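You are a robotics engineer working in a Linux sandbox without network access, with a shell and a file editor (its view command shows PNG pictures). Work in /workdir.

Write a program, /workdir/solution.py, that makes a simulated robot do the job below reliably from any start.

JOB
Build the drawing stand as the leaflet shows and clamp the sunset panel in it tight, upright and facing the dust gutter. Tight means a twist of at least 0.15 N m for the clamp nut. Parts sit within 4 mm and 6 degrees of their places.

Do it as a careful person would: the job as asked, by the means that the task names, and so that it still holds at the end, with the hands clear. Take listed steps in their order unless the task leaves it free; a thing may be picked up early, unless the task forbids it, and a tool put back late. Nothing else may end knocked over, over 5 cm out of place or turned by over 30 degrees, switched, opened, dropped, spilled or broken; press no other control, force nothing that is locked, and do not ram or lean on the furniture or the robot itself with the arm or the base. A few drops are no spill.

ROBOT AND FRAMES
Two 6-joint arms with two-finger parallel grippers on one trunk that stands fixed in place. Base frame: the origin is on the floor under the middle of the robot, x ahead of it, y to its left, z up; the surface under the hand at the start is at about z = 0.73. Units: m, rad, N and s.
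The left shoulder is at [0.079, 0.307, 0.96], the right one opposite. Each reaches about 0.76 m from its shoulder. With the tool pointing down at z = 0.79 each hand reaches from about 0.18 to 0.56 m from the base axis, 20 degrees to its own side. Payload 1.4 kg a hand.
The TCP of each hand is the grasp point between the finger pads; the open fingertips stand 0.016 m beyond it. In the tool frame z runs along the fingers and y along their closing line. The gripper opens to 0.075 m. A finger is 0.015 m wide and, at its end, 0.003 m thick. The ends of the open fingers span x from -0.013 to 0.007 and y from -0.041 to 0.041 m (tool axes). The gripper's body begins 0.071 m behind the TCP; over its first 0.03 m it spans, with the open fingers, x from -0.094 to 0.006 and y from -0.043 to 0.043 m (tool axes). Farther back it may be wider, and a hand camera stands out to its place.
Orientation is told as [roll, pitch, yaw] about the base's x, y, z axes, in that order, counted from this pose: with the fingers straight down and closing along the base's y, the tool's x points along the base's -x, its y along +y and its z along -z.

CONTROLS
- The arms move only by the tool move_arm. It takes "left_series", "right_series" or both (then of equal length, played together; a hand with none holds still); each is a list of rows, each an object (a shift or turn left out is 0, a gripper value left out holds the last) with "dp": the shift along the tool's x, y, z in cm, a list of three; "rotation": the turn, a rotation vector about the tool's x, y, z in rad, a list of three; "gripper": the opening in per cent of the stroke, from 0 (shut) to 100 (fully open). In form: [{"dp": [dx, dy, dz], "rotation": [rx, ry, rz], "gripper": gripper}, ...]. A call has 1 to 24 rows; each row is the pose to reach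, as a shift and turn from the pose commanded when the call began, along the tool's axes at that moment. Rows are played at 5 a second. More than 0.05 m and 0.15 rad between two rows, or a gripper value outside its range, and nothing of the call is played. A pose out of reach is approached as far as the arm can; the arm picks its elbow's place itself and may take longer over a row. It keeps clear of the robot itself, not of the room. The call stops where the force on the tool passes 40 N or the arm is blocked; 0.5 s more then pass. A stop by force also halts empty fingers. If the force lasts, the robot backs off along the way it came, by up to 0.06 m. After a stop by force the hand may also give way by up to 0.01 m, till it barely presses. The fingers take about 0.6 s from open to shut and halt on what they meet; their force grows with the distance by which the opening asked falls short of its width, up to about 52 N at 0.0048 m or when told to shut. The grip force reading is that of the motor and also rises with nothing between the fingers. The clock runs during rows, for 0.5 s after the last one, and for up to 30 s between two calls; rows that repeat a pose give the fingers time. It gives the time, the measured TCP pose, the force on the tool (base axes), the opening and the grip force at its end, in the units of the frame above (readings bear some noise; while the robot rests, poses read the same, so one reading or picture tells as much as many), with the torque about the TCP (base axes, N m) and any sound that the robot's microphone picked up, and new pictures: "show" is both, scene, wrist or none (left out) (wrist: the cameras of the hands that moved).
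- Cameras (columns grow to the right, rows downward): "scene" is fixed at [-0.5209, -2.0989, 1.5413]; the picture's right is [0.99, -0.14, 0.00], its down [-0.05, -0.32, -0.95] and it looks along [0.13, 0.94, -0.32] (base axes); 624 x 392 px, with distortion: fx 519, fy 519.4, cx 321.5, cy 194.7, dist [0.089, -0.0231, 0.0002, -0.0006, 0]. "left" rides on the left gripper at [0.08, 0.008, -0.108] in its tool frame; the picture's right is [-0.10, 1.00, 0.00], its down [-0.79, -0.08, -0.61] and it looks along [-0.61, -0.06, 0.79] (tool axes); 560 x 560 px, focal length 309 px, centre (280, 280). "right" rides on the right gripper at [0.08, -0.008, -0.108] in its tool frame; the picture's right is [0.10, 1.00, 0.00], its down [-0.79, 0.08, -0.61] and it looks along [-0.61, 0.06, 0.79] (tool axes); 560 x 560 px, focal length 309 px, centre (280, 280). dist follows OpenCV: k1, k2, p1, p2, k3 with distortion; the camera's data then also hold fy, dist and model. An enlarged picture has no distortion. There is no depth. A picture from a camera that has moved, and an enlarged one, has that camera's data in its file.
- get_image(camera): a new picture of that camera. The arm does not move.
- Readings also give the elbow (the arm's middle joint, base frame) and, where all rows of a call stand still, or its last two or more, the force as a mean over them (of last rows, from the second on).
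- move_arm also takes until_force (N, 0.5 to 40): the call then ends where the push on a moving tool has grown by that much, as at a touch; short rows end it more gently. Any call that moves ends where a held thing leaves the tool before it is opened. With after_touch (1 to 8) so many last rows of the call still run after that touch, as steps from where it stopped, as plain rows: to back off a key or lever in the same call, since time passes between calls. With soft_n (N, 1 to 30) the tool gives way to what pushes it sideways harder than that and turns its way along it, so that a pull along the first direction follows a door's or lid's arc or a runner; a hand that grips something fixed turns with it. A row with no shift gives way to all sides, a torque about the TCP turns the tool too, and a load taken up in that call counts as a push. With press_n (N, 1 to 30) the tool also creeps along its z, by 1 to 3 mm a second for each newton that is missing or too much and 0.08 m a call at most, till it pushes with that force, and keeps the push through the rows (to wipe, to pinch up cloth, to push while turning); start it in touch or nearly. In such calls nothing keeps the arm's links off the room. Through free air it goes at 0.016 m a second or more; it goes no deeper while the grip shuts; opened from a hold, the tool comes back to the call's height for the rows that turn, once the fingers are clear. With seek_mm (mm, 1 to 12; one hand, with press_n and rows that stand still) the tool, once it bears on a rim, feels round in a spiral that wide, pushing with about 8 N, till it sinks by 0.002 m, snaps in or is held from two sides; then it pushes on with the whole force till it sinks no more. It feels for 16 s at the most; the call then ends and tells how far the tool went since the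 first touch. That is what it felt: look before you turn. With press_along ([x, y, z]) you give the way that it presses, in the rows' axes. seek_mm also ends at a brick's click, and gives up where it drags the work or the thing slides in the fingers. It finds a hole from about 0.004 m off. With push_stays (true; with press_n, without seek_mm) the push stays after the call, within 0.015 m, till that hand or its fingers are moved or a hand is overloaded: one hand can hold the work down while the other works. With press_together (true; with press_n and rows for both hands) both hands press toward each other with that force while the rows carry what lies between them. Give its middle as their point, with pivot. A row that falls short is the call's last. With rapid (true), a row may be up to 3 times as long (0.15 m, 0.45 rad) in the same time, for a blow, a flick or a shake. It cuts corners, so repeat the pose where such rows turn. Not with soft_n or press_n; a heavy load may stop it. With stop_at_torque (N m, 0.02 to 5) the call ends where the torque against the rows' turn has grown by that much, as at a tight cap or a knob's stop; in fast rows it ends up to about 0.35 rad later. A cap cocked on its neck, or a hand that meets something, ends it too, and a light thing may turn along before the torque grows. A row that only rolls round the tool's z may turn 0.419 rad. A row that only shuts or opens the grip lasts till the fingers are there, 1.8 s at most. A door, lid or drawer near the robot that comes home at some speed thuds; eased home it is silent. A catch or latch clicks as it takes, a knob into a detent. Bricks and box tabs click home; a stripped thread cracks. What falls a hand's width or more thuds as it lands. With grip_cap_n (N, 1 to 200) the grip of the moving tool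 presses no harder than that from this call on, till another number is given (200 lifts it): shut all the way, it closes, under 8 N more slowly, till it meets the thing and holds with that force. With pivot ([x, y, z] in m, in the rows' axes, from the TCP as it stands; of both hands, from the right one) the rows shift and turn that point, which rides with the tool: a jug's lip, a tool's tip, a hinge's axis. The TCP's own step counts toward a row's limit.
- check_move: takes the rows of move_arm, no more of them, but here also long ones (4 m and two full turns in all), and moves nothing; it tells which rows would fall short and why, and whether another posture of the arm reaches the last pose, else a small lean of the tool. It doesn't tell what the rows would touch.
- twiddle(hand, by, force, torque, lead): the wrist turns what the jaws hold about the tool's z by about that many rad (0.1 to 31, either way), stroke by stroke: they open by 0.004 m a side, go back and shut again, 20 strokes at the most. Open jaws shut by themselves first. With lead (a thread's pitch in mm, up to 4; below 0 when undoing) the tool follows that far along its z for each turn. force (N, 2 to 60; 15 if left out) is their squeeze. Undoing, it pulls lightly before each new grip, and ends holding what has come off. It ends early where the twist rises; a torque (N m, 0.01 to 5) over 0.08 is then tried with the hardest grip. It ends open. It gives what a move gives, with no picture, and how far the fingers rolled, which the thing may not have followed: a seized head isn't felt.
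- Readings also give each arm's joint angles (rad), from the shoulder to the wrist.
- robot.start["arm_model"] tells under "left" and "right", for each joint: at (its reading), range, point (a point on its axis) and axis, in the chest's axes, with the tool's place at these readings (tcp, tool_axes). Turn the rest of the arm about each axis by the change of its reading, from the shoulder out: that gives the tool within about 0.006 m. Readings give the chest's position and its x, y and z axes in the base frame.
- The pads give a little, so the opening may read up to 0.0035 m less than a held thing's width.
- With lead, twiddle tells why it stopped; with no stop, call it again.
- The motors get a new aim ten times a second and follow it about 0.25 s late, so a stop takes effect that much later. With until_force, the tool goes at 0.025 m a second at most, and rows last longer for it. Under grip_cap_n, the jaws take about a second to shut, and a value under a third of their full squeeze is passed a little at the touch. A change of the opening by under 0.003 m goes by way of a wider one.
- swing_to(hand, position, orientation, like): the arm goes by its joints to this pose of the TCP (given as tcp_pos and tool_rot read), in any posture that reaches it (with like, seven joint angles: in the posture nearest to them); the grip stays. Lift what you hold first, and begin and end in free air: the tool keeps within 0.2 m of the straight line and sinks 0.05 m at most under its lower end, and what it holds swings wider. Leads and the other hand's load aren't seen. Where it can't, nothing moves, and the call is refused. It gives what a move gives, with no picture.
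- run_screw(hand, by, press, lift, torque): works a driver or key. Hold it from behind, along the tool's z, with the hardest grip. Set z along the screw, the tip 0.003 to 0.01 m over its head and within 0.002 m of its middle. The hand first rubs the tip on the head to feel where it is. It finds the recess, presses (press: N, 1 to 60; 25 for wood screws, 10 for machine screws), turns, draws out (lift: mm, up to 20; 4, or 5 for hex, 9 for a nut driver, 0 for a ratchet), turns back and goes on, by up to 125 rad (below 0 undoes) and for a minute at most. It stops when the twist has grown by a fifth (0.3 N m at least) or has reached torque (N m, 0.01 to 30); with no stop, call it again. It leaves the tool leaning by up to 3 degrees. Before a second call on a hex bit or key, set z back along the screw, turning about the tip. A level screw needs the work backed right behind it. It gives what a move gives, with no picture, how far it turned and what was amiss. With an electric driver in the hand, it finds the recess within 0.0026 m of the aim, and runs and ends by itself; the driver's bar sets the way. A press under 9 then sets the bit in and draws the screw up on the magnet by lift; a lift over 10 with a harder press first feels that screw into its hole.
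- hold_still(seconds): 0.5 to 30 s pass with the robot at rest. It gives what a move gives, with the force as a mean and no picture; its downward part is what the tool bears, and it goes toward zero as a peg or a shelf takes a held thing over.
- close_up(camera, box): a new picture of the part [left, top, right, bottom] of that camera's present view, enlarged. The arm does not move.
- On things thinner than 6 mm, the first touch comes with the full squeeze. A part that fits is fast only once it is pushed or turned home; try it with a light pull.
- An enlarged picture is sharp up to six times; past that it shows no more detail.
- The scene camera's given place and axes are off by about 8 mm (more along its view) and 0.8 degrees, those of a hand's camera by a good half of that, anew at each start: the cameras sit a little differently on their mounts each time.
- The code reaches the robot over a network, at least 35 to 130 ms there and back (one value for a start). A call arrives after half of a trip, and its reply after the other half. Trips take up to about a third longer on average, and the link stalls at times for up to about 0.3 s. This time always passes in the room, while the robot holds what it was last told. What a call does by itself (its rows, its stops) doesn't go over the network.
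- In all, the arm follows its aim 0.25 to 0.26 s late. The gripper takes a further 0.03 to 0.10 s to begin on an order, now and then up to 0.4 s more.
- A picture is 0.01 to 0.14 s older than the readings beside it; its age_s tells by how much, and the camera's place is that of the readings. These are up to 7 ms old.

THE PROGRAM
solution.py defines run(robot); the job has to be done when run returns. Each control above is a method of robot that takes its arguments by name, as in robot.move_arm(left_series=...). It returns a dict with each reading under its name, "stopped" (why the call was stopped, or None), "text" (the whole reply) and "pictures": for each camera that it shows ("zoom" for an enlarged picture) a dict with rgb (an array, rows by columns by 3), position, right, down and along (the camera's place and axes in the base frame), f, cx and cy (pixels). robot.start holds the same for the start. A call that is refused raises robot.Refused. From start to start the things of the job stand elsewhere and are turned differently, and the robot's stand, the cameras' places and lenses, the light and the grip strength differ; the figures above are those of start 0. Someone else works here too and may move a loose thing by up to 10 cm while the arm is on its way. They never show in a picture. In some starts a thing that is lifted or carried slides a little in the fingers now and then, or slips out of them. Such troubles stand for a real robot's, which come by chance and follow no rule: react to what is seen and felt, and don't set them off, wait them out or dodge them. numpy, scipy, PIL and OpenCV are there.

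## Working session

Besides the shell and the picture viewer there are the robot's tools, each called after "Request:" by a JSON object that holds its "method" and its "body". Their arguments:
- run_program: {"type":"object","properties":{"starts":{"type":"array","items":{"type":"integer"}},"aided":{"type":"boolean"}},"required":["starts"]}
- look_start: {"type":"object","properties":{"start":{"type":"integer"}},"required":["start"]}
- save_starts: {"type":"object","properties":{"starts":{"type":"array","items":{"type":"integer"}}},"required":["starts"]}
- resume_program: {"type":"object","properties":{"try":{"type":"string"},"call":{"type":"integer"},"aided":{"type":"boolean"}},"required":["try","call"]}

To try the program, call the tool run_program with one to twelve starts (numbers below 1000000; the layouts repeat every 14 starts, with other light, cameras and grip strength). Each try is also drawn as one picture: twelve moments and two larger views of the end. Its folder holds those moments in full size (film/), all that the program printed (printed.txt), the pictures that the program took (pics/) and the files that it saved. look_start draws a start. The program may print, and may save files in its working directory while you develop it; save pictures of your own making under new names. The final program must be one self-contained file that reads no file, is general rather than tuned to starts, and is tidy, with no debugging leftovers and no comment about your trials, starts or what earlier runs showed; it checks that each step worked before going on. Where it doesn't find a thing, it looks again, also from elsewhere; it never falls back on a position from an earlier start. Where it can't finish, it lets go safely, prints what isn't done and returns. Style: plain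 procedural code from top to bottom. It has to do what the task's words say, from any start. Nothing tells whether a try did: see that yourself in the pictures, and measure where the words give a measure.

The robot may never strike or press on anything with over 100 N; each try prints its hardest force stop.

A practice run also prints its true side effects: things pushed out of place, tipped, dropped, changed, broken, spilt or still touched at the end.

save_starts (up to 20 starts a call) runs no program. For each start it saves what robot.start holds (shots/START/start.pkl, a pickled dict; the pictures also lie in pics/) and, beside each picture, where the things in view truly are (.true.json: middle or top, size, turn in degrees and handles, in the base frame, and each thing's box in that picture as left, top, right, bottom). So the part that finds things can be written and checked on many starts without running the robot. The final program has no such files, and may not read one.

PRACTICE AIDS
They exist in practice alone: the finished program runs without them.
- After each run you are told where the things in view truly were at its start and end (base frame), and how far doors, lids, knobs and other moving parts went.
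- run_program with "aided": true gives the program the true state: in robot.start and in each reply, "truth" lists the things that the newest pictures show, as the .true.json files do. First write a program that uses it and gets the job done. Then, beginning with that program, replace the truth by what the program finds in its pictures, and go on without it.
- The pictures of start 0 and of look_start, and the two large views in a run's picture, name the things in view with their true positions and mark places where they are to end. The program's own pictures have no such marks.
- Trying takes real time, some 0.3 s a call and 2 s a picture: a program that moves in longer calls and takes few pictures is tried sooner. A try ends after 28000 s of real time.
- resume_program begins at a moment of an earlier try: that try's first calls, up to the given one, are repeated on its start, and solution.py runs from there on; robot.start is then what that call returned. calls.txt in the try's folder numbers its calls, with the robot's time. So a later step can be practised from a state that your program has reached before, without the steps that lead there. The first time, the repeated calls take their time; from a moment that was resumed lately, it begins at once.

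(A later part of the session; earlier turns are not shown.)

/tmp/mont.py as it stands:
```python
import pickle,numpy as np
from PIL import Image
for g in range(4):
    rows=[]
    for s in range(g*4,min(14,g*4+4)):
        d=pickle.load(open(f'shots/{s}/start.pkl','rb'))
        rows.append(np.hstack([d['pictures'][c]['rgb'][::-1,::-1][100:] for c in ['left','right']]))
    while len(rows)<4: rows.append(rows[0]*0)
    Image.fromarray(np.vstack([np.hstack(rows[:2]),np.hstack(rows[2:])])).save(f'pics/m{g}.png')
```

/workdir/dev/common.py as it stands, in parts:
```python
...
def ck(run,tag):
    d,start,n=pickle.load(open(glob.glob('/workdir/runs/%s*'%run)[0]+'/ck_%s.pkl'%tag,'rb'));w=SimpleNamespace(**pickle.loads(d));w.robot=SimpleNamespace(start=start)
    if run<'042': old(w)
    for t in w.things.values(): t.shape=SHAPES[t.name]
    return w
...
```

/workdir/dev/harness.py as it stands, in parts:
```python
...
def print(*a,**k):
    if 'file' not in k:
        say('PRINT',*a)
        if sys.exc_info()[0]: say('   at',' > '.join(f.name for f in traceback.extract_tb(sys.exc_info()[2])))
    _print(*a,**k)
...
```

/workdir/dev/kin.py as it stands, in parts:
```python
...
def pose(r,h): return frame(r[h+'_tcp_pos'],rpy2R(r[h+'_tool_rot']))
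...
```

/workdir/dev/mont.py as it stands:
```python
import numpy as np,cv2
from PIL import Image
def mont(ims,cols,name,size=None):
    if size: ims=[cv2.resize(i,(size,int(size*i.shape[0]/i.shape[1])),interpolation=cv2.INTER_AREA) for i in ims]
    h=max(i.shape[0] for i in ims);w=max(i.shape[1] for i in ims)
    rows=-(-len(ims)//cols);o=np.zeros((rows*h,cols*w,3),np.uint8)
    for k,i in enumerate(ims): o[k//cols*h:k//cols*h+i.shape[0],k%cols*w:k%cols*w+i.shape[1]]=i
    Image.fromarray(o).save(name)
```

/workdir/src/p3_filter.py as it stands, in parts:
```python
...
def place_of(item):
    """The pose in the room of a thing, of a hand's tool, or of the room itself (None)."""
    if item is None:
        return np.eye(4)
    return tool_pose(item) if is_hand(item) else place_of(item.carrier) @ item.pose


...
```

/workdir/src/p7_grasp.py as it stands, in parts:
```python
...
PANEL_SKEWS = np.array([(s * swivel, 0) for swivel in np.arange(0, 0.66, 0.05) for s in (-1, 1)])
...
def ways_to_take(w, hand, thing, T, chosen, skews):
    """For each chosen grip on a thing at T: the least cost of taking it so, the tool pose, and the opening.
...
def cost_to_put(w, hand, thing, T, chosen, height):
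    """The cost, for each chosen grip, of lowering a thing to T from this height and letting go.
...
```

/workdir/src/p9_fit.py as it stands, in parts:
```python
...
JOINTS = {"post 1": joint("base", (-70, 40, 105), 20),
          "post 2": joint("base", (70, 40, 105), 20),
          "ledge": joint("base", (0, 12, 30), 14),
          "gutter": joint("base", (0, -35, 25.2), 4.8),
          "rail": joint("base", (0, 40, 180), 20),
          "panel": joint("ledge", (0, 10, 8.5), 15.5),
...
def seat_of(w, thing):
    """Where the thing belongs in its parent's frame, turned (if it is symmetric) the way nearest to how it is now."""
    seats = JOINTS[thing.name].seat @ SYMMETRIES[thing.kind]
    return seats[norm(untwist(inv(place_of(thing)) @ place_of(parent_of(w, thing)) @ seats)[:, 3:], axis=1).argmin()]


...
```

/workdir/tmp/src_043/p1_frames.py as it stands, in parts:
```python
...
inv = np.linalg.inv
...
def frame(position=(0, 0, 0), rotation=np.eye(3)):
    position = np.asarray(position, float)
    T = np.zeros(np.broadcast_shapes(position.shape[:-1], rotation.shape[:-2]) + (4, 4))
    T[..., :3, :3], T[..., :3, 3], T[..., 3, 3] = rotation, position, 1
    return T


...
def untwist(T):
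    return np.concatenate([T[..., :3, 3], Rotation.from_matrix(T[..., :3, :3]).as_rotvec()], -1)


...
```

```bash
cd /workdir; grep -n -E "FIND" runs/047_start42/dev.txt | cut -c1-160; sed -n '/^254 /,/^281 /p' runs/047_start42/dev.txt | cut -c1-250; cat src/p6z_find.py
```

```text
29:26 FIND base least 0.30 2.48 (array([410.9,  17.6, 739.6]), -160)
30:26 FIND board least 0.30 1.62 (array([436. , -24.7, 730.2]), -90)
31:26 FIND ledge least 0.30 2.67 (array([409.2, 204.7, 737.9]), -175)
32:26 FIND post 1 least 0.30 2.52 (array([ 522.8, -276.8,  746.7]), 180)
33:26 FIND post 2 least 0.30 1.83 (array([ 466.6, -276.6,  747.4]), 0)
34:26 FIND rail least 0.30 3.26 (array([ 577.9, -276.4,  738.8]), -90)
35:26 FIND block least 0.30 0.87 (array([ 656. , -227.3,  738.9]), 90)
36:26 FIND panel least 0.30 1.26 (array([ 652.3, -225.8,  749.8]), -90)
37:26 FIND clamp least 0.30 2.32 (array([672.1, 111.1, 737.4]), 14)
38:26 FIND gutter least 0.30 2.40 (array([544.1, 236.2, 737.4]), 90)
39:26 FIND nut least 0.30 1.05 (array([ 590.5, -465.9,  729.4]), 122)
254 LOOK l f520 panel 99,97/0/141 rail 90,88/1/160 clamp 92,90/2/53 post1 90,66/0/30 post2 95,88/0/44
254 released True [ 0.   0.2  0.2 -0.   0.2  0.3  0.   0.4  0.2 -0.   0.4  0.3]
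254 CHECKPOINT 254 real 671s
254 STEP ['panel']
254 PRINT Trouble: no hand can bring the panel from where it is to the stand
254    at attempt > next_move > next_move > add_part > plan_move
255  mv r16 p[ 277.7 -380.5 1071.6] F[-0.1  1.5 -0.4] M[0.03, 0.0, -0.01] w34.2 g0   
256  mv r1 p[ 278.  -379.6 1071.6] F[-0.2 -0.1 -0.8] M[0.02, 0.01, 0.05] w74.2 g0   
257  mv l14 p[ 241.3  119.8 1075.9] F[ 0.9  0.2 -0.1] M[-0.03, -0.02, 0.0] w75.0 g0   
258 LOOK l f309 base 77,77/0/170 ledge 92,88/1/198 panel 84,59/2/119 board 96,87/2/169 rail 89,86/2/167 gutter 80,73/5/122 post2 90,88/2/70 post1 90,88/3/71 block 77,53/1/27 nut 58,55/3/53
259  mv l11 p[420.2 223.6 979.9] F[-2.5  0.4 -0.6] M[0.02, 0.02, 0.02] w75.0 g0   
260 LOOK l f309 base 71,79/1/103 ledge 90,81/0/81 gutter 81,46/1/32 board 96,86/4/130 post1 73,70/2/67 clamp 95,92/7/96
261  mv l8 p[429.7  82.5 964.9] F[-3.3  1.4 -0.2] M[0.0, -0.05, -0.03] w75.0 g0   
262 LOOK l f309 panel 88,75/2/167 !ledge 90,85/19/80 base 95,33/8/70 post1 64,39/3/88 gutter 84,79/11/95 block 62,52/8/90 board 89,92/6/113 rail 77,80/6/88 nut 58,53/2/68
263  mv l9 p[ 410.1   92.8 1070.2] F[-3.2  2.4 -2.7] M[-0.02, 0.02, -0.01] w75.0 g0   
264 LOOK l f309 panel 93,83/1/130 board 98,95/3/82 block 88,78/2/53 rail 94,91/1/84 post1 97,93/0/45 clamp 89,81/1/110 nut 69,58/2/65
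265  mv l8 p[ 451.6  398.2 1098. ] F[4.7 0.9 2.8] M[-0.02, 0.01, 0.01] w75.0 g0   
266 LOOK l f309 clamp 95,90/0/110
267  mv l5 p[ 280.2  385.  1057.5] F[2.  0.2 2.1] M[-0.01, -0.01, -0.03] w75.0 g0   
268 LOOK l f309 clamp 90,86/1/110 board 100,96/12/72
269  mv l2 p[ 278.1  380.3 1072.1] F[ 1.8 -0.3  2.6] M[-0.01, 0.08, 0.03] w75.0 g0   
270  mv r8 p[ 231.2 -101.6 1084.4] F[-1.1 -0.6 -1. ] M[0.02, -0.01, 0.01] w74.2 g0   
271 LOOK r f309 base 88,90/2/141 ledge 95,92/0/190 rail 91,92/1/158 gutter 75,71/3/132 panel 62,63/1/85 board 100,96/1/143 post1 82,80/0/70 post2 95,92/0/72 block 80,61/1/47 clamp 72,65/1/110
272  mv r10 p[ 429.9 -222.1  991.1] F[-3.7 -0.7 -1. ] M[-0.03, 0.0, -0.05] w74.2 g0   
273 LOOK r f309 base 75,76/2/156 ledge 78,75/4/93 rail 88,85/3/116 gutter 81,47/7/70 post1 83,72/2/80 board 72,74/1/159 post2 83,80/2/74 panel 66,58/1/63 block 93,80/1/32
274  mv r9 p[403.7 -86.4 971.5] F[1.9 0.1 1.2] M[-0.04, 0.04, -0.02] w74.2 g0   
275 LOOK r f309 rail 94,89/2/104 clamp 88,84/1/96 board 77,82/1/101
276  mv r9 p[ 388.1  -72.9 1083.3] F[-2.4 -2.5 -3.7] M[0.05, -0.03, 0.06] w74.2 g0   
277 LOOK r f309 panel 84,75/1/214 board 100,97/1/85 block 79,59/5/48 clamp 86,79/2/110 rail 97,96/4/71
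278  mv r8 p[ 441.5 -361.9 1084.4] F[-3.8  0.8 -3.2] M[-0.01, -0.03, -0.02] w74.2 g0   
279 LOOK r f309 panel 66,61/1/201 block 87,71/1/58 nut 96,93/11/58 board 100,66/4/27
280  mv r4 p[ 289.1 -366.8 1056.4] F[ 1.  -1.5  2.7] M[0.01, 0.04, -0.03] w74.2 g0   
281 LOOK r f309 panel 56,56/1/129 post2 83,80/1/59 block 79,59/1/48 board 87,67/1/86 ledge 94,88/0/69 base 87,91/0/32 rail 86,88/0/38 nut 87,84/4/62
# ---------------------------------------------------------------- finding things

WORK_AREA = np.array([[0.17, 0.8], [-0.7, 0.62]])
# Colour bands: from and to which share of a thing's height, and there the least and the most of its tints
# over those of the surroundings. The panel shows blue sea below and purple sky above.
WOOD = [(0.14, 0.86, (0.3, 0.1), (2.5, 1.3))]
COLOURS = {"gutter": [(0.14, 0.86, (-0.8, -0.8), (0.05, -0.04))], "nut": [(0.14, 0.86, (0.3, 0.45), (5, 5))],
           "board": [(0.14, 0.86, (-0.5, -0.5), (0.5, 0.5))],
           "panel": [(0.3, 0.38, (-2, -2), (-0.1, 0)), (0.8, 0.95, (-0.25, -0.7), (0.45, -0.02))]}
# Things that are set out with their front towards the worker: the least cosine of their turn away from that.
FACING = {"board": 0.9, "panel": 0.0}
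# Wood shows its edges best, and a thing that is known no longer misleads the search for the next.
SEARCH_ORDER = ("base", "board", "ledge", "post 1", "post 2", "rail", "block", "panel", "clamp", "gutter", "nut")
# Postures of the left arm that show the table; the right arm takes their mirror images.
SURVEY = np.array([[-0.7, -0.15, -0.05, 1.42, 0, -0.5], [-0.3, 0.35, -0.15, 1.25, -0.15, 1.3],
                   [-0.35, 0.28, 0.08, 0.7, -0.7, 0.7], [-0.55, 0.4, -0.7, 1.42, 0.15, -0.4],
                   [0.2, 0.35, -0.65, 1.42, 0, 0.1], [0.3, -0.2, 0.15, 1.42, 0, 0]])
# Turns that change a thing's looks only a little.
LOOKALIKES = {"clamp": (PI / 2, PI, -PI / 2), "ledge": (PI,)}


def rested(w, thing, poses):
    """Poses on the table, raised where they lie on the drawing board and tilted where they lie across its edge."""
    board = w.things["board"]
    if board.pose is None:
        return poses if thing is board else shift(z=0.008) @ poses
    local = inv(board.pose) @ poses
    outward = np.array([[0, -1, 0], [1, 0, 0], [-1, 0, 0]])
    beyond = corners(thing, local) @ outward.T - [0, 0.37, 0.37]
    side = beyond.mean(1).argmax(1)
    beyond = beyond[np.arange(len(poses)), :, side]
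    near, far, step = beyond.min(1), beyond.max(1), BOARD_Z - TABLE_Z
    angle = np.where((near < 0) & (near + far > 0), np.arctan2(step, far), 0)
    edge = frame(outward[side] * [0.37, 0, 0])
    tilt = twist(np.c_[0 * local[:, :3, 3], angle[:, None] * np.cross([0, 0, 1], outward[side])])
    return board.pose @ shift(z=step * (near < 0)) @ edge @ tilt @ inv(edge) @ local


def slots(w):
    """The two poses in which the panel can stand in its block."""
    return w.things["block"].pose @ SYMMETRIES["block"] @ RESTING["panel"]


def plain_edges(form, lying):
    """The edge samples of a shape in a resting pose that can be seen from most sides."""
    eyes = inv(turn(Z, np.arange(8) * PI / 4 + 0.3) @ shift(0.4, 0, 0.5)) @ lying
    hidden = [hidden_by(apply(T, form.edges[:, :3]), T, form.boxes, -0.0001) for T in eyes]
    return form.edges[(np.mean(hidden, 0) < 0.3) & (form.edges[:, 6] == 0)]


def pose_distance(thing, A, B):
    """About how far the ends of a thing lie apart in two poses, minding that it may be symmetric."""
    lever = np.r_[np.ptp(thing.shape.bounds, axis=1) / 2, 1]
    return np.min([norm((A - B @ same) * lever, axis=(-1, -2)) for same in SYMMETRIES[thing.kind]], 0)


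def mark_open_ground(w, view):
    """Note the pixels of a view that show the work area and nothing known yet, and the edge pixels among them."""
    camera, board = camera_pose(view.hand), w.things["board"]
    blockers = sight_blockers(w, view.hand, board) + ([] if board.pose is None else [(inv(camera) @ board.pose, NEIGHBOURS)])
    grid = np.stack(np.meshgrid(*[np.arange(3.5, view.size, 8)] * 2), -1)
    spots = on_level(view, camera, grid.reshape(-1, 2), BOARD_Z)
    free = in_sight(view, apply(inv(camera), spots), blockers) & (box_distance(spots[:, :2], WORK_AREA[None]) < 0.15)
    view.free = cv2.resize(free.reshape(grid.shape[:2]).astype(np.uint8), (view.size, view.size)) > 0
    view.free_edges = view.edge_pixels[view.free[pixel_of(view, view.edge_pixels[:, 0])]]


def on_level(view, camera, uv, height):
    """Where the rays through picture points come down to this height."""
    rays = np.insert((uv - view.centre) / view.f, 2, 1, -1) @ camera[:3, :3].T
    return camera[:3, 3] + rays * (camera[2, 3] - height) / np.maximum(-rays[..., 2:], 0.01)


def edge_support(view, camera, edges, poses, blur):
    """How well edge samples, at each of these poses in the room, lie on edges that run their way and not across it."""
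    uv, normals = edge_normals(view, inv(camera) @ poses, edges[:, :3], edges[:, 3:6])
    pixels, sector = pixel_of(view, uv), sector_of(normals)
    seen = (abs(uv - view.size / 2) < view.size / 2 - 2).all(-1) & view.free[pixels]
    along, across = (1 / (1 + (view.distance[(k % DIRECTIONS, *pixels)] / (4 * blur)) ** 2) for k in (sector, sector + DIRECTIONS // 2))
    return ((along - 0.35 * across) * seen).sum(-1) / (seen.sum(-1) + 0.25 * len(edges))


def possible(w, thing, places):
    """Which of these places on the table can be the thing's. The nuts beside the other kit belong to that."""
    allowed = (box_distance(places[:, :2, 3], WORK_AREA[None]) < 0) & (places[:, 0, 1] > FACING.get(thing.kind, -2))
    if thing.kind == "nut" and is_known(w.things["board"]):
        allowed &= apply(inv(w.things["board"].pose), places[:, :3, 3])[:, 0] > -0.3
    return allowed


def guesses(w, view, thing, lying, count):
    """Likely resting poses of a thing in one view, with their support.

    Edge samples of the thing are laid on edge pixels at random, and the best of these poses are improved.
    """
    camera, edges = camera_pose(view.hand), plain_edges(thing.shape, lying)
    points, along = apply(lying, edges[:, :3]), edges[:, 3:6] @ lying[:3, :3].T
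    sample = w.random.choice(np.flatnonzero(abs(along[:, 2]) < 0.3), count)
    heights = points[sample, 2, None, None] + (TABLE_Z if thing.kind == "board" else BOARD_Z - 0.003)
    spots = on_level(view, camera, w.random.choice(view.free_edges, count), heights)
    way = spots[:, 1] - spots[:, 0]
    yaw = np.arctan2(way[:, 1], way[:, 0]) - np.arctan2(along[sample, 1], along[sample, 0]) + PI * w.random.integers(2, size=count)
    places = shift(*spots[:, 0, :2].T, TABLE_Z) @ turn(Z, yaw) @ shift(*-points[sample, :2].T)
    places = places[possible(w, thing, places)]
    size = norm(np.ptp(thing.shape.bounds, axis=1))
    for blur, keep, samples in ((4, 30, 36), (3, 14, 50), (2, 6, 70), (1.5, 3, 100)):
        if len(places) == 0:
            return []
        poses = rested(w, thing, places @ lying)
        support = edge_support(view, camera, w.random.permutation(edges)[:samples], poses, blur)
        ranked, best = np.argsort(-support)[:400], []
        while len(ranked) and len(best) < keep:
            best.append(ranked[0])
            ranked = ranked[pose_distance(thing, poses[ranked], poses[ranked[0]]) > 0.012]
        x, y, swing = w.random.normal(size=(3, 40, len(best))) * np.linspace(0, 1.5 * blur * MM, 40)[:, None]
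        places = (places[best] @ shift(x, y) @ turn(Z, 2 * swing / size)).reshape(-1, 4, 4)
    return list(zip(support[best], poses[best]))


def colour_fits(w, view, thing, T):
    """Whether a thing at T has the right colours in a view."""
    blockers, bounds, verdicts = sight_blockers(w, view.hand, thing), thing.shape.bounds, []
    for bottom, top, low, high in COLOURS.get(thing.kind, WOOD):
        inside = bounds[:, 0] + w.random.uniform([0.14, 0.14, bottom], [0.86, 0.86, top], (80, 3)) * np.ptp(bounds, axis=1)
        points = apply(inv(camera_pose(view.hand)) @ T, inside)
        points = points[in_sight(view, points, blockers)]
        if len(points) >= 8:
            colours = tints(view.picture["rgb"][pixel_of(view, project(view, points))]) - view.tint
            verdicts.append(((colours > low) & (colours < high)).all(1).mean() > 0.4)
    return any(verdicts) and all(verdicts)


def evidence(w, thing, views):
    """Follow a guess through the views, the first being the one that it came from. Tells how well they bear it out."""
    total, coloured = 0, []
    for view in views:
        recall(w, view.postures)
        fit = fit_thing(w, view, thing)
        if fit and fit.count >= 25:
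            total += witness(thing, fit)
            if fit.share > 0.55 and fit.support > 0.25 and fit.surprise < 30:
                learn(w, fit.G, fit.change, fit.information)
                coloured.append(colour_fits(w, view, thing, place_of(thing)))
        if total <= 0 or not coloured:
            return 0
    inside = moved_balls(place_of(thing), thing_balls(thing))
    if thing.kind != "board" and gap_to(inside, solids(w, [thing.name, "board", "panel", "block"])[2:]) < -0.006:
        total /= 3
    return total * min(2 * np.mean(coloured), 1)


def find(w, thing, views, least):
    """Search the views for a thing that rests on the table or the board. Gives the weight of the evidence.

    If no place has more for it than `least`, all stays as it was.
    """
    unchanged = snapshot(w)
    thing.pose, thing.carrier, found, tried = None, None, [], []
    before, postures, block = snapshot(w), [hand.joints for hand in w.hands], w.things["block"]
    for view in views:
        recall(w, view.postures)
        mark_open_ground(w, view)
        likely = guesses(w, view, thing, RESTING.get(thing.kind, np.eye(4)), 3000) if len(view.free_edges) else []
        if thing.kind == "panel" and is_known(block):
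            slotted = slots(w) @ turn(X, w.random.uniform(-0.06, 0.06))
            likely += [(0.9, T) for T in slotted[possible(w, thing, slotted)]]
        found += [(support, T, view) for support, T in likely if colour_fits(w, view, thing, T)]
    doubt, tilt = 0.008 if known(w) else 0.04, 0.001 if thing.kind in ("board", "block") else 0.06

    def try_out(T, view):
        roll_back(w, before)
        assume(w, thing, None, T, [doubt, doubt, 0.05 * tilt + 0.0003, tilt, tilt, 0.06])
        weight = evidence(w, thing, sorted(views, key=lambda v: (v is not view, v.hand is not view.hand)))
        tried.append(SimpleNamespace(weight=weight, state=snapshot(w), guess=T, view=view, pose=thing.pose))

    for _, T, view in sorted(found, key=lambda guess: -guess[0]):
        if len(tried) < 10 and sum(pose_distance(thing, T, trial.guess) < 0.015 for trial in tried) < 2:
            try_out(T, view)
    best = max(tried, key=lambda trial: trial.weight, default=None)
    if best and thing.kind in LOOKALIKES:
        for angle in LOOKALIKES[thing.kind]:
            try_out(best.pose @ turn(Z, angle), best.view)
        best = max(tried, key=lambda trial: trial.weight)
    better = best is not None and best.weight > least
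    roll_back(w, best.state if better else unchanged)
    recall(w, postures)
    return best.weight if better else None


def look_around(w, spread):
    """Pictures of the whole work area from above all that stands on it, each with the fits of the known things."""
    for hand in w.hands:
        park(w, other_hand(w, hand))
        for posture in [] if held_by(w, hand) else SURVEY * [hand.side, 1, 1, 1, hand.side, hand.side]:
            options = posture + w.random.normal(size=(40, 6)) * np.linspace(spread, 0.35, 40)[:, None]
            options = np.clip(options, JOINT_LOW + 0.11, JOINT_HIGH - 0.11)
            balls = arm_balls(hand, true_angles(hand, options), STROKE)
            above = ((balls[..., 2] - balls[..., 3] > 0.94) & (balls[..., 0] < 0.55)).all(1)
            for joints in options[above & (clearance(w, hand, options) > 0.02)][:1]:
                travel(w, hand, joints, STROKE)
                view = take_view(w, hand)
                if not hand.sees_fingers:
                    hand.sees_fingers = follow_fingers(w, view)
                view.fits = follow_things(w, view)
                yield view


def survey(w):
    """Look round, from new places each time, until every loose thing has been seen where it is."""
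    unsure = [w.things[name] for name in SEARCH_ORDER if w.things[name].carrier is None]
    for spread in (0.05 * bool(known(w)), 0.2, 0.2, 0.3):
        views = list(look_around(w, spread))
        weights = {t.name: sum(witness(t, v.fits[t.name]) for v in views if t.name in v.fits) for t in unsure}
        for thing in unsure + unsure:
            if weights[thing.name] < 0.8:
                weights[thing.name] = find(w, thing, views, max(weights[thing.name] + 0.1, 0.3)) or weights[thing.name]
        unsure = [thing for thing in unsure if weights[thing.name] < 0.3 or thing.trust < 0]
        if not unsure:
            return
    missing = [thing.name for thing in unsure if thing.trust <= 0]
    if missing:
        raise Failed("cannot find the " + " and the ".join(missing))
```

```bash
cd /workdir/dev; sed -n 30,60p common.py; OMP_NUM_THREADS=1 python - <<'E'
from common import *
for run,tags in(('047_start42',(254,281)),('047_start41',(274,301))):
  for tag in tags:
    w=ck(run,str(tag));t=w.things['panel'];T=place_of(t)
    print(run,tag,T[:3,3]*1e3,Rotation.from_matrix(T[:3,:3]).as_euler('xyz')*1e3,'block',untwist(inv(place_of(w.things['block']))@T)*1e3)
    goal=place_of(w.things['ledge'])@JOINTS['panel'].seat
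    for h in w.hands:
        ways=ways_to_take(w,h,t,T,slice(None),PANEL_SKEWS);c=cost_to_put(w,h,t,goal,slice(None),.0335)
        both=np.isfinite(ways.costs+c)
        print(' ',h.name,np.isfinite(ways.costs).sum(),np.isfinite(c).sum(),both.sum(),np.sort(ways.costs+c)[:5])
E
```

```text
def ck(run,tag):
    d,start,n=pickle.load(open(glob.glob('/workdir/runs/%s*'%run)[0]+'/ck_%s.pkl'%tag,'rb'));w=SimpleNamespace(**pickle.loads(d));w.robot=SimpleNamespace(start=start)
    if run<'042': old(w)
    for t in w.things.values(): t.shape=SHAPES[t.name]
    return w
def old(w):
    d=np.mean([TRIM@h.zero-(h.root-h.shoulder@ROOT_OFFSET)[:3,3] for h in w.hands],0)*[1,1,0]
    for h in w.hands: h.root=frame(d-TRIM@h.zero)@h.root
    for t in w.things.values(): t.grips_tried=[];t.seat=None
    for t in known(w):
        if t.carrier is None: t.pose=frame(d)@t.pose
def world(s):
    w=pickle.load(open('/workdir/tmp/w%d.pkl'%s,'rb'));old(w)
    for t in w.things.values(): t.shape=SHAPES[t.name]
    w.robot=SimpleNamespace(start={'pictures':{k:dict(f=309,cx=280,cy=280,rgb=np.zeros((560,560,3))) for k in('left','right')}})
    return w
def built(w,upto):
    T=w.things;T['base'].pose=building_site(w)
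    for n in JOINTS:
        if n==upto: break
        T[n].carrier=parent_of(w,T[n]);T[n].pose=JOINTS[n].seat
    return w
047_start42 254 [ 655.35 -225.38  747.6 ] [  -31.16    -2.16 -1574.55] block [  -0.76    1.25    9.18    2.03  -50.67 3133.56]
  left 5 10 0 [inf inf inf inf inf]
  right 113 0 0 [inf inf inf inf inf]
047_start42 281 [ 655.36 -225.28  747.36] [  -33.61    -1.46 -1574.91] block [  -0.53    0.97    9.04    0.74  -54.61 3134.41]
  left 5 10 0 [inf inf inf inf inf]
  right 112 50 38 [2.23 2.3  2.32 2.33 2.33]
047_start41 274 [ 669.22 -137.63  747.62] [  -35.79     1.37 -1557.18] block [   0.72    1.41    9.26   -2.69  -58.97 3133.04]
  left 29 2 0 [inf inf inf inf inf]
  right 59 0 0 [inf inf inf inf inf]
047_start41 301 [ 669.44 -137.37  747.55] [  -36.47     1.38 -1556.21] block [   0.65    1.26    9.22   -2.66  -60.33 3132.59]
  left 28 10 3 [2.08 2.59 2.65  inf  inf]
  right 60 50 13 [2.26 2.26 2.26 2.4  2.42]
```

```bash
cd /workdir/dev; OMP_NUM_THREADS=1 python - <<'E'
from common import *
np.set_printoptions(precision=1)
for run,tags in(('047_start42',(254,281)),('047_start41',(274,301)),('047_start40',(247,)),('047_start48',(233,))):
  for tag in tags:
    w=ck(run,str(tag));print(run,tag)
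    for n in('post 1','post 2','ledge','rail'):
        t=w.things[n];print('  ',n,untwist(t.pose@inv(seat_of(w,t))@frame(seat_of(w,t)[:3,3]))*1e3)
E
cd ..; sed -n '/^318 /,/^365 /p' runs/047_start40/dev.txt | cut -c1-200
```

```text
047_start42 254
   post 1 [-70.4  41.1 105.4  17.4   6.   29.6]
   post 2 [ 69.8  38.6 105.6 -12.1   2.3 -20. ]
   ledge [ 0.3 12.9 29.8 -4.7 -0.7  4.6]
   rail [  0.  40. 180.  -0.   0.  -0.]
047_start42 281
   post 1 [-69.9  40.3 105.4  -2.   -0.3  17.4]
   post 2 [ 70.2  40.2 105.5  -4.8  -0.   -9.4]
   ledge [ 0.5 12.7 30.  -1.4  0.   0.7]
   rail [  0.1  40.3 180.3  -0.1  -0.5   0.8]
047_start41 274
   post 1 [-70.3  39.7 105.3  -7.1  -4.1  23.8]
   post 2 [ 69.4  37.9 105.5 -14.7   4.8 -13.2]
   ledge [-0.7 12.8 29.6 -5.  -0.6  2.4]
   rail [ -0.  40. 180.   0.   0.  -0.]
047_start41 301
   post 1 [-70.   40.7 105.7  -0.1   0.3   7.6]
   post 2 [ 70.3  40.7 105.4  -1.2  -0.2  -2.9]
   ledge [-0.2 12.8 29.9  0.5  0.9  0.4]
   rail [ -0.1  40.5 180.2  -0.4   0.3   1. ]
047_start40 247
   post 1 [-70.2  40.6 105.4  -1.3   4.3   9. ]
   post 2 [ 72.5  42.8 104.9  -7.9   5.8   8.2]
   ledge [-0.2 12.3 30.1 -7.8  4.3 -6. ]
   rail [  0.  40. 180.   0.   0.  -0.]
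047_start48 233
   post 1 [-72.1  40.  105.3  -7.9  -1.9 -20.8]
   post 2 [ 70.4  43.7 104.7   3.9  -2.6  20.9]
   ledge [ 0.1 12.5 30.  -6.5  0.9 -5.1]
   rail [  0.  40. 180.  -0.  -0.   0.]
318 LOOK r f849 rail 93,85/0/91 clamp 72,52/2/94 panel 100,66/0/35
318 released True [ 0.1 -0.3 -0.   0.1 -0.3  0.1]
318 CHECKPOINT 318 real 852s
318 STEP ['nut'] block 0.0
318 TAKE nut right [   0.9    1.5   18.8  -91.4  158.3 1044.4] skew 0.00 cost 0.1 True
319  mv l16 p[ 279.4  378.7 1068.1] F[1.3 1.5 2.1] M[0.03, 0.01, -0.05] w65.4 g0   
320  mv l1 p[ 278.4  377.9 1067.9] F[-0.6  0.6 -0.4] M[-0.04, 0.0, -0.05] w75.0 g0   
321  mv r18 p[ 558.6 -414.5  805. ] F[-5.3  1.   0.7] M[0.03, 0.0, -0.02] w74.6 g0   
322 LOOK r f309 base 92,62/0/26 board 97,92/5/37 !block 10,13/0/29 nut 74,72/3/59
323  mv r6 p[ 549.3 -411.6  768.4] F[ 4.  -1.4 -0.8] M[0.0, 0.02, -0.02] w50.6 g0   
324 LOOK r f309 board 90,85/6/31 nut 78,75/0/57
325  mv r10 p[ 555.8 -405.6  753.6] F[-1.8  0.6  1. ] M[-0.04, 0.01, 0.02] w50.6 g0   
326  mv r1 p[ 556.  -405.7  753.9] F[0.5 0.4 1.4] M[-0.01, -0.03, -0.02] w24.8 g53   
327  mv r6 p[ 555.8 -409.8  801.8] F[-0.3  0.6 -2. ] M[-0.03, 0.0, -0.04] w24.8 g54   
328 LOOK r f309 base 81,57/1/61 board 97,93/2/43 !block 19,19/0/47 nut 87,83/6/39
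328 in hand [ 0.1  0.2  2.6  0.9 86.2  0.3]
328  route 0.015 [800 971 997] 0.1s
329  mv r18 p[366.6 -81.7 999.6] F[ 1.8  1.  -0.3] M[0.04, 0.04, -0.04] w24.8 g53   
330 LOOK r f309 base 100,96/2/81 ledge 100,81/3/32 rail 93,84/1/132 panel 86,66/2/37 board 100,91/7/110 clamp 75,65/2/84 post1 91,88/3/85 post2 97,93/2/69 nut 89,83/0/39
331  mv r8 p[365.8 -81.3 992.8] F[ 0.3  0.2 -1.4] M[-0.01, 0.04, -0.01] w24.8 g53   
332  mv l12 p[ 243.5   36.7 1056.7] F[ 1.5 -0.7  1.6] M[0.04, -0.03, -0.01] w75.0 g0   
333 LOOK r f309 base 100,96/1/82 ledge 100,81/0/32 rail 93,86/1/127 post1 94,91/0/84 panel 91,66/0/37 clamp 74,66/0/85 post2 97,89/0/72 board 100,91/0/108 nut 82,75/0/39
334 LOOK l f1082 rail 98,95/1/106 clamp 89,81/2/100 !block 0,8/0/25 panel 88,66/6/36 nut 65,60/18/46
335  mv r9 p[364.7 -81.  983. ] F[ 0.2 -1.4 -0.7] M[-0.01, -0.01, 0.01] w24.7 g53   
336 LOOK r f309 base 100,96/1/82 ledge 96,81/0/32 rail 95,88/0/125 post1 94,89/0/86 panel 100,66/0/36 clamp 77,73/0/81 post2 96,89/0/76 board 100,90/0/105 nut 84,79/0/39
337 LOOK l f1082 rail 96,90/0/105 clamp 90,85/1/100 !block 0,8/0/25 panel 91,66/0/34 nut 82,77/2/46
338  mv r10 p[358.2 -77.  985.9] F[-1.2 -1.3 -2. ] M[-0.03, 0.0, 0.0] w24.7 g52   
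339 LOOK r f309 base 100,96/1/91 rail 95,88/0/126 ledge 68,48/0/32 post1 89,85/0/76 panel 91,66/0/37 post2 96,93/1/62 clamp 84,76/0/66 board 100,90/0/107 nut 94,87/1/39
340 LOOK l f1082 rail 97,92/0/102 clamp 85,77/0/98 !block 0,8/0/25 panel 85,66/0/34 nut 86,85/2/45
341  mv r24 p[359.3 -76.3 980.2] F[1.  2.1 5. ] M[-0.04, -0.02, -0.02] w24.7 g52   
341 lowered [0.2 1.6 6.1 0.2 1.6 6.1]
342  mv r7 p[359.8 -76.2 981. ] F[-1.6 -1.4 -1. ] M[-0.01, 0.0, -0.03] w24.7 g53   
343  mv r5 p[362.1 -75.8 980.2] F[1.  1.2 6.9] M[-0.03, -0.02, 0.0] w24.7 g53   
343 slide [-0.3  4.9  6.2 -0.3  4.8  6.1]
344 LOOK r f309 base 98,92/2/79 ledge 93,78/1/32 rail 95,88/16/126 panel 85,50/8/34 board 99,90/0/115 post1 94,89/14/70 clamp 89,76/1/65 post2 94,86/16/51 nut 89,83/2/39
345 LOOK l f1082 rail 97,94/2/101 clamp 83,74/2/93 panel 86,66/4/36 nut 93,85/2/47
345 home [0.2 1.6 6.3 0.2 1.5 6.2]
346  mv r7 p[363.3 -75.6 980.9] F[-1.7 -1.4 -0.8] M[0.0, -0.01, 0.03] w24.7 g53   
347  mv r5 p[365.9 -76.5 979.9] F[-1.4 -1.3  5.7] M[0.01, -0.01, 0.0] w24.7 g53   
347 slide [0.7 4.7 6.4 0.7 4.7 6.4]
348 LOOK r f309 base 98,92/1/79 rail 93,84/4/127 panel 94,80/12/35 board 100,91/3/113 post1 92,86/5/71 clamp 70,76/0/65 post2 94,86/4/53 nut 92,83/2/39
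349 LOOK l f1082 rail 99,97/2/101 clamp 90,84/2/93 panel 88,66/1/36 nut 91,85/2/45
349 home [-0.8  1.2  6.7 -0.8  1.1  6.7]
350  mv r7 p[367.4 -75.8 980.7] F[-1.2 -0.3  0.2] M[0.03, 0.01, 0.01] w24.7 g53   
351  mv r5 p[370.2 -76.3 979.4] F[-0.7  0.6  7.2] M[-0.04, 0.09, 0.01] w24.7 g53   
351 slide [0.1 5.  6.5 0.1 4.9 6.5]
352 LOOK r f309 base 98,92/0/79 rail 92,88/4/123 panel 100,80/7/31 board 100,91/1/114 post1 89,85/5/84 clamp 67,69/2/71 post2 86,72/3/72 nut 72,66/6/40
353 LOOK l f1082 rail 95,88/1/102 clamp 84,78/1/98 panel 87,66/1/32 nut 82,80/1/46
353 home [-4.7  2.6  9.3 -4.7  2.   9.4]
354  mv r7 p[371.8 -76.5 980.9] F[0.4 0.8 2.2] M[-0.01, 0.01, 0.0] w24.7 g53   
355  mv r8 p[372.3 -77.6 985.3] F[-1.  -1.1 -2.4] M[-0.03, -0.04, -0.02] w24.7 g53   
356  mv r9 p[367.7 -81.9 980.7] F[2.2 2.9 1.5] M[0.02, 0.03, 0.01] w24.7 g53   
357 LOOK r f309 base 100,96/5/80 !rail 31,23/1/125 ledge 100,81/0/32 !post1 37,38/1/77 !panel 51,40/7/35 clamp 71,61/0/71 !post2 29,24/3/62 board 100,91/0/108 nut 92,87/1/39
358 LOOK l f1082 rail 76,61/4/99 clamp 70,72/2/98 !panel 48,50/0/33 nut 86,73/5/50
359  mv r8 p[361.3 -78.9 984.4] F[ 0.7 -1.3 -1.6] M[0.0, 0.03, -0.04] w24.7 g53   
360 LOOK r f309 base 100,96/1/90 !rail 30,21/1/126 !post1 46,42/1/73 panel 57,40/13/40 !clamp 38,31/2/67 board 100,90/0/106 !post2 22,17/2/45 nut 94,91/4/38
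361 LOOK l f1082 rail 79,59/1/103 clamp 76,76/1/97 !panel 44,45/0/34 nut 87,81/5/54
362  mv r24 p[361.8 -79.  980.2] F[-1.  -1.7  2.7] M[-0.02, -0.06, 0.01] w24.7 g53   
362 lowered [1.6 1.7 7.3 1.6 1.7 7.3]
363  mv r7 p[362.8 -79.1 981.2] F[-1.  -1.8 -1. ] M[0.0, -0.01, 0.01] w24.7 g52   
364  mv r5 p[366.8 -78.4 979.9] F[0.3 0.6 7. ] M[-0.06, 0.03, 0.01] w24.7 g53   
364 slide [0.8 7.  7.  0.8 7.  7.1]
365 LOOK r f309 base 100,96/1/79 ledge 81,71/1/32 rail 94,88/4/125 panel 93,60/8/33 board 100,91/2/112 post1 90,86/3/72 clamp 93,87/1/65 post2 96,89/2/51 nut 97,91/5/39
```

```bash
cd /workdir/dev; OMP_NUM_THREADS=1 python ov.py 047_start40 340 345 -c 2 -s 800; cp ../tmp/a.png ../tmp/b.png; sed -n '/^275 /,/^350 /p' ../runs/047_start48/dev.txt | cut -c1-170
```

```text
275 LOOK l f591 ledge 96,89/2/116 rail 92,89/2/113 panel 95,92/3/161 gutter 100,80/1/52 board 100,80/0/31 nut 55,49/5/58
275 released True [ 1.5 -0.5 -0.1  1.5 -0.5 -0.1  1.5  0.2  0.2  1.5  0.2  0.2]
275 CHECKPOINT 275 real 771s
275 STEP ['clamp']
275 TAKE clamp left [  -2.5    0.    20.4    0.  -436.3    0. ] skew 0.00 cost 0.3 True
276  mv r16 p[ 280.  -383.2 1068.7] F[ 1.6 -2.3  1.6] M[0.0, 0.0, 0.05] w7.0 g0   
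277  mv r1 p[ 278.5 -383.7 1068.1] F[ 0.6  0.4 -0.6] M[0.0, -0.02, 0.0] w75.0 g0   
278  mv l14 p[481.2 247.2 815.2] F[-3.3 -0.3  1.2] M[0.08, 0.0, 0.05] w75.0 g0   
279 LOOK l f309 clamp 97,94/1/90
280  mv l4 p[488.7 249.1 786.8] F[ 1.1 -1.   0.3] M[-0.01, 0.03, 0.04] w75.0 g0   
281 LOOK l f309 clamp 94,91/1/90
282  mv l11 p[492.6 251.9 765.5] F[-0.6 -0.2  0.7] M[-0.01, -0.05, 0.0] w75.0 g0   
283  mv l1 p[492.6 252.1 765.6] F[-0.6 -0.7 -0.2] M[0.0, -0.03, 0.03] w52.5 g56   
284  mv l6 p[482.4 248.2 814.7] F[ 0.   0.1 -1.2] M[-0.03, -0.02, -0.02] w52.5 g56   
285 LOOK l f309 clamp 92,81/0/71
285 in hand [-1.   0.1 -0.2 -1.2 19.4  2.1]
285  route 0.015 [809 992 984] 0.1s
286  mv l24 p[ 335.7 -121.   998.1] F[ 4.   2.2 -0.8] M[0.01, -0.06, -0.02] w51.7 g52   
287 LOOK l f309 !rail 53,21/8/67 !block 30,30/11/90 !base 79,22/2/39 board 71,58/6/56 !gutter 54,14/1/42 panel 61,33/3/42 clamp 96,89/8/76 nut 64,57/4/59
288  mv l11 p[ 316.8 -121.  1004.2] F[ 6.8 -2.6  3. ] M[0.0, -0.12, 0.06] w51.7 g52   
289  mv r13 p[ 203.1  -94.8 1065.3] F[ 0.5  0.4 -1.1] M[-0.01, 0.08, 0.03] w75.0 g0   
290 LOOK l f309 !block 32,31/6/90 clamp 94,86/0/76 !gutter 67,15/19/31 rail 57,31/7/52 !panel 23,25/1/34 nut 66,54/0/59
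291 LOOK r f907 !rail 42,29/13/77 clamp 90,89/4/63 panel 69,66/9/49
292  mv l9 p[ 313.2 -120.3  999.6] F[ 8.  -2.8  4.9] M[-0.01, -0.09, 0.0] w51.7 g52   
293  mv l9 p[ 312.3 -119.2  995.8] F[ 6.1 -0.9  3.2] M[-0.09, -0.17, 0.02] w51.7 g52   
294  mv l8 p[ 311.7 -116.9  994.7] F[ 2.   2.1 -0.9] M[-0.05, -0.2, 0.09] w51.7 g52   
295  mv l8 p[ 312.1 -116.1  994.7] F[ 7.1 -2.1  2.6] M[-0.06, -0.12, 0.02] w51.7 g52   
296  mv l8 p[ 313.  -115.5  994.1] F[ 6.9 -2.9  2.5] M[-0.07, -0.18, 0.04] w51.7 g52   
297  mv l8 p[ 311.9 -115.2  994.4] F[4.9 1.  1. ] M[-0.01, -0.14, 0.02] w51.7 g52   
298  mv l8 p[ 313.2 -115.1  994.4] F[ 3.2  2.  -1.1] M[-0.04, -0.19, 0.01] w51.7 g52   
299  mv l8 p[ 311.8 -115.9  995.2] F[ 4.9 -0.3  1.5] M[-0.02, -0.16, 0.04] w51.7 g52   
300  mv l8 p[ 313.7 -115.9  994.9] F[4.6 1.  0.4] M[-0.02, -0.13, 0.01] w51.7 g53   
301 LOOK l f309 !block 32,30/8/90 !panel 50,51/6/30 !rail 50,36/8/46 !gutter 40,35/15/37 clamp 93,89/0/76 nut 65,55/6/44
302 LOOK r f902 clamp 90,86/2/63 !rail 25,15/7/70 !panel 61,61/22/49
303  mv l8 p[ 311.2 -117.4  995.3] F[ 7.2 -2.1  3.4] M[-0.02, -0.11, -0.02] w51.7 g52   
304  mv l8 p[ 311.3 -116.4  995.1] F[ 6.1 -1.6  1.3] M[-0.04, -0.16, 0.01] w51.7 g52   
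305  mv l8 p[ 312.2 -116.5  994.5] F[ 3.9  2.  -0.2] M[-0.03, -0.11, 0.0] w51.7 g53   
306 LOOK l f309 !block 30,31/9/90 !panel 48,33/4/33 clamp 92,83/0/76 !rail 44,20/8/47 !gutter 33,30/2/39 nut 59,51/4/52
307 LOOK r f902 clamp 93,94/1/63 !rail 27,20/4/77 panel 61,61/16/49
308  mv l8 p[ 313.1 -118.   993.7] F[ 6.6 -0.9  3.6] M[-0.01, -0.13, 0.01] w51.7 g52   
309  mv l8 p[ 311.5 -117.4  993.9] F[ 8.  -3.   4.6] M[0.05, -0.07, -0.01] w51.7 g52   
310  mv l8 p[ 311.  -117.2  993.6] F[ 6.8 -1.9  2.9] M[-0.06, -0.14, 0.04] w51.7 g52   
311  mv l8 p[ 311.9 -117.1  993.6] F[ 7.6 -2.9  2.7] M[-0.03, -0.08, 0.0] w51.7 g52   
312  mv l8 p[ 312.  -116.3  993.5] F[ 2.1  2.  -0.7] M[-0.05, -0.2, 0.03] w51.7 g52   
313 LOOK l f309 !block 33,31/7/90 !panel 50,51/2/36 !rail 59,20/12/47 clamp 94,91/0/76 !gutter 19,14/1/41 nut 63,53/5/47
314 LOOK r f897 clamp 96,94/1/61 !rail 30,21/5/73 panel 65,65/7/49
315  mv l8 p[ 310.9 -117.4  993.7] F[ 5.  -0.8  1.2] M[-0.03, -0.17, 0.0] w51.7 g52   
316  mv l8 p[ 312.9 -116.8  992.7] F[ 3.5  2.8 -2.1] M[-0.05, -0.18, 0.0] w51.7 g52   
317 LOOK l f309 !block 28,30/11/90 !panel 35,15/6/40 clamp 93,89/0/76 rail 60,33/10/46 !gutter 28,30/15/35 nut 61,54/1/59 !post1 40,30/12/27
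318 LOOK r f897 clamp 90,90/0/62 !rail 28,18/4/78 panel 63,63/3/49
319  mv l24 p[ 310.9 -118.5  987.8] F[5.1 3.6 2.9] M[0.01, -0.13, 0.04] w51.7 g52   
319 lowered [ 1.6 -0.5 21.8  1.6 -0.4 21.8]
320  mv l7 p[ 313.  -118.4  988.8] F[ 6.6 -2.7  2.2] M[0.05, -0.15, 0.03] w51.7 g52   
321  mv l5 p[ 316.1 -118.6  986. ] F[ 9.6 -1.3  7.5] M[0.1, 0.0, -0.02] w51.7 g52   
321 slide [ 1.7  4.2 19.6  1.7  4.1 19.6]
322  mv l5 p[ 320.5 -118.5  984.2] F[ 8.8 -2.1  7.3] M[0.15, -0.02, 0.06] w51.7 g52   
322 slide [ 1.3  8.6 17.7  1.3  8.4 17.6]
323 LOOK l f309 !block 27,24/11/90 !gutter 30,33/1/33 !rail 44,13/1/49 clamp 92,89/0/76 nut 61,56/16/42
324 LOOK r f897 clamp 89,85/1/58 !rail 21,13/1/73 panel 71,66/3/49
324 home [ 0.1 10.4 19.1  0.1 10.  19. ]
325  mv l7 p[ 320.8 -118.9  985.6] F[4.  1.3 1.2] M[0.04, -0.13, 0.03] w51.7 g52   
326  mv l8 p[ 319. -118.  993.] F[ 2.7  3.1 -1.1] M[-0.07, -0.17, 0.02] w51.7 g52   
327  mv l10 p[ 310.9 -116.8  994.1] F[ 6.9 -2.3  2.6] M[0.02, -0.12, -0.02] w51.7 g53   
328  mv l8 p[ 311.2 -117.   993.5] F[ 2.   2.5 -0.5] M[-0.07, -0.17, 0.0] w51.7 g52   
329 LOOK l f309 !block 31,32/5/89 !base 25,25/4/28 panel 59,57/4/32 clamp 93,89/0/76 !gutter 9,9/0/43 !rail 58,27/25/48 !nut 20,18/1/59 post1 57,33/14/28
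330 LOOK r f902 clamp 94,94/6/58 !rail 26,26/4/71 !panel 53,53/21/49
331  mv l8 p[ 310.9 -117.8  993.3] F[ 6.6 -0.7  2. ] M[0.02, -0.16, 0.02] w51.7 g52   
332  mv l8 p[ 309.5 -118.   993.3] F[3.6 0.2 0.1] M[0.01, -0.18, 0.05] w51.7 g52   
333  mv l8 p[ 309.  -118.5  993.1] F[ 3.   2.8 -0.6] M[0.0, -0.18, 0.01] w51.7 g52   
334 LOOK l f309 !block 30,26/4/81 panel 71,66/12/28 !gutter 28,15/7/45 !rail 25,26/0/54 clamp 93,89/12/76 !nut 17,17/1/52
335 LOOK r f902 clamp 96,94/9/58 !rail 25,20/1/67 !panel 36,37/0/50
336  mv l8 p[ 310.7 -118.4  993.1] F[ 2.5  2.2 -3.1] M[-0.06, -0.25, 0.06] w51.7 g52   
337  mv l8 p[ 310.4 -119.7  993.4] F[ 6.9 -1.8  2.9] M[0.02, -0.13, -0.02] w51.7 g52   
338 LOOK l f309 !block 31,23/6/82 panel 60,61/8/28 !gutter 17,20/7/45 !rail 40,40/9/42 clamp 93,89/6/76 !nut 22,22/12/59
339 LOOK r f907 clamp 91,89/11/58 !rail 28,13/1/67 !panel 38,39/2/50
340  mv l8 p[ 311.4 -120.2  993.2] F[ 7.8 -2.2  2.7] M[0.0, -0.11, 0.01] w51.7 g52   
341  mv l8 p[ 309.6 -120.4  994.7] F[ 7.4 -3.4  2.4] M[-0.01, -0.15, 0.01] w51.7 g52   
342  mv l8 p[ 310.8 -120.8  994.2] F[5.  0.1 1.3] M[-0.02, -0.15, 0.01] w51.7 g52   
343 LOOK l f309 !block 28,25/7/82 panel 64,64/6/28 !gutter 24,21/9/45 !rail 24,19/0/37 clamp 90,81/7/76 !nut 17,7/2/45
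344 LOOK r f907 clamp 93,90/10/58 !rail 25,14/1/66 !panel 42,43/2/50
345  mv l24 p[ 315.7 -120.9  987. ] F[ 6.1 -1.6  2.3] M[-0.01, -0.14, 0.03] w51.7 g52   
345 lowered [-0.3  2.4 20.  -0.3  2.4 20. ]
346  mv l7 p[ 317.9 -121.7  986.8] F[ 8.6 -1.8  2.6] M[0.02, -0.13, -0.01] w51.7 g52   
347  mv l5 p[ 321.3 -122.   983.8] F[3.9 4.3 2.4] M[0.06, -0.1, 0.01] w51.7 g52   
347 slide [ 0.4  8.6 16.7  0.4  8.5 16.7]
348  mv l5 p[ 325.1 -122.4  981.7] F[8.7 0.  8.1] M[0.15, 0.13, 0.0] w51.7 g52   
348 slide [ 0.5 12.4 14.6  0.5 12.3 14.5]
349 LOOK l f309 !block 20,16/3/89 !panel 52,53/2/25 !base 25,28/1/39 !gutter 31,22/5/29 rail 56,56/15/44 clamp 92,86/6/76 !nut 63,50/23/41
350 LOOK r f912 clamp 76,80/7/56 !rail 29,31/3/67 panel 70,66/8/50
```

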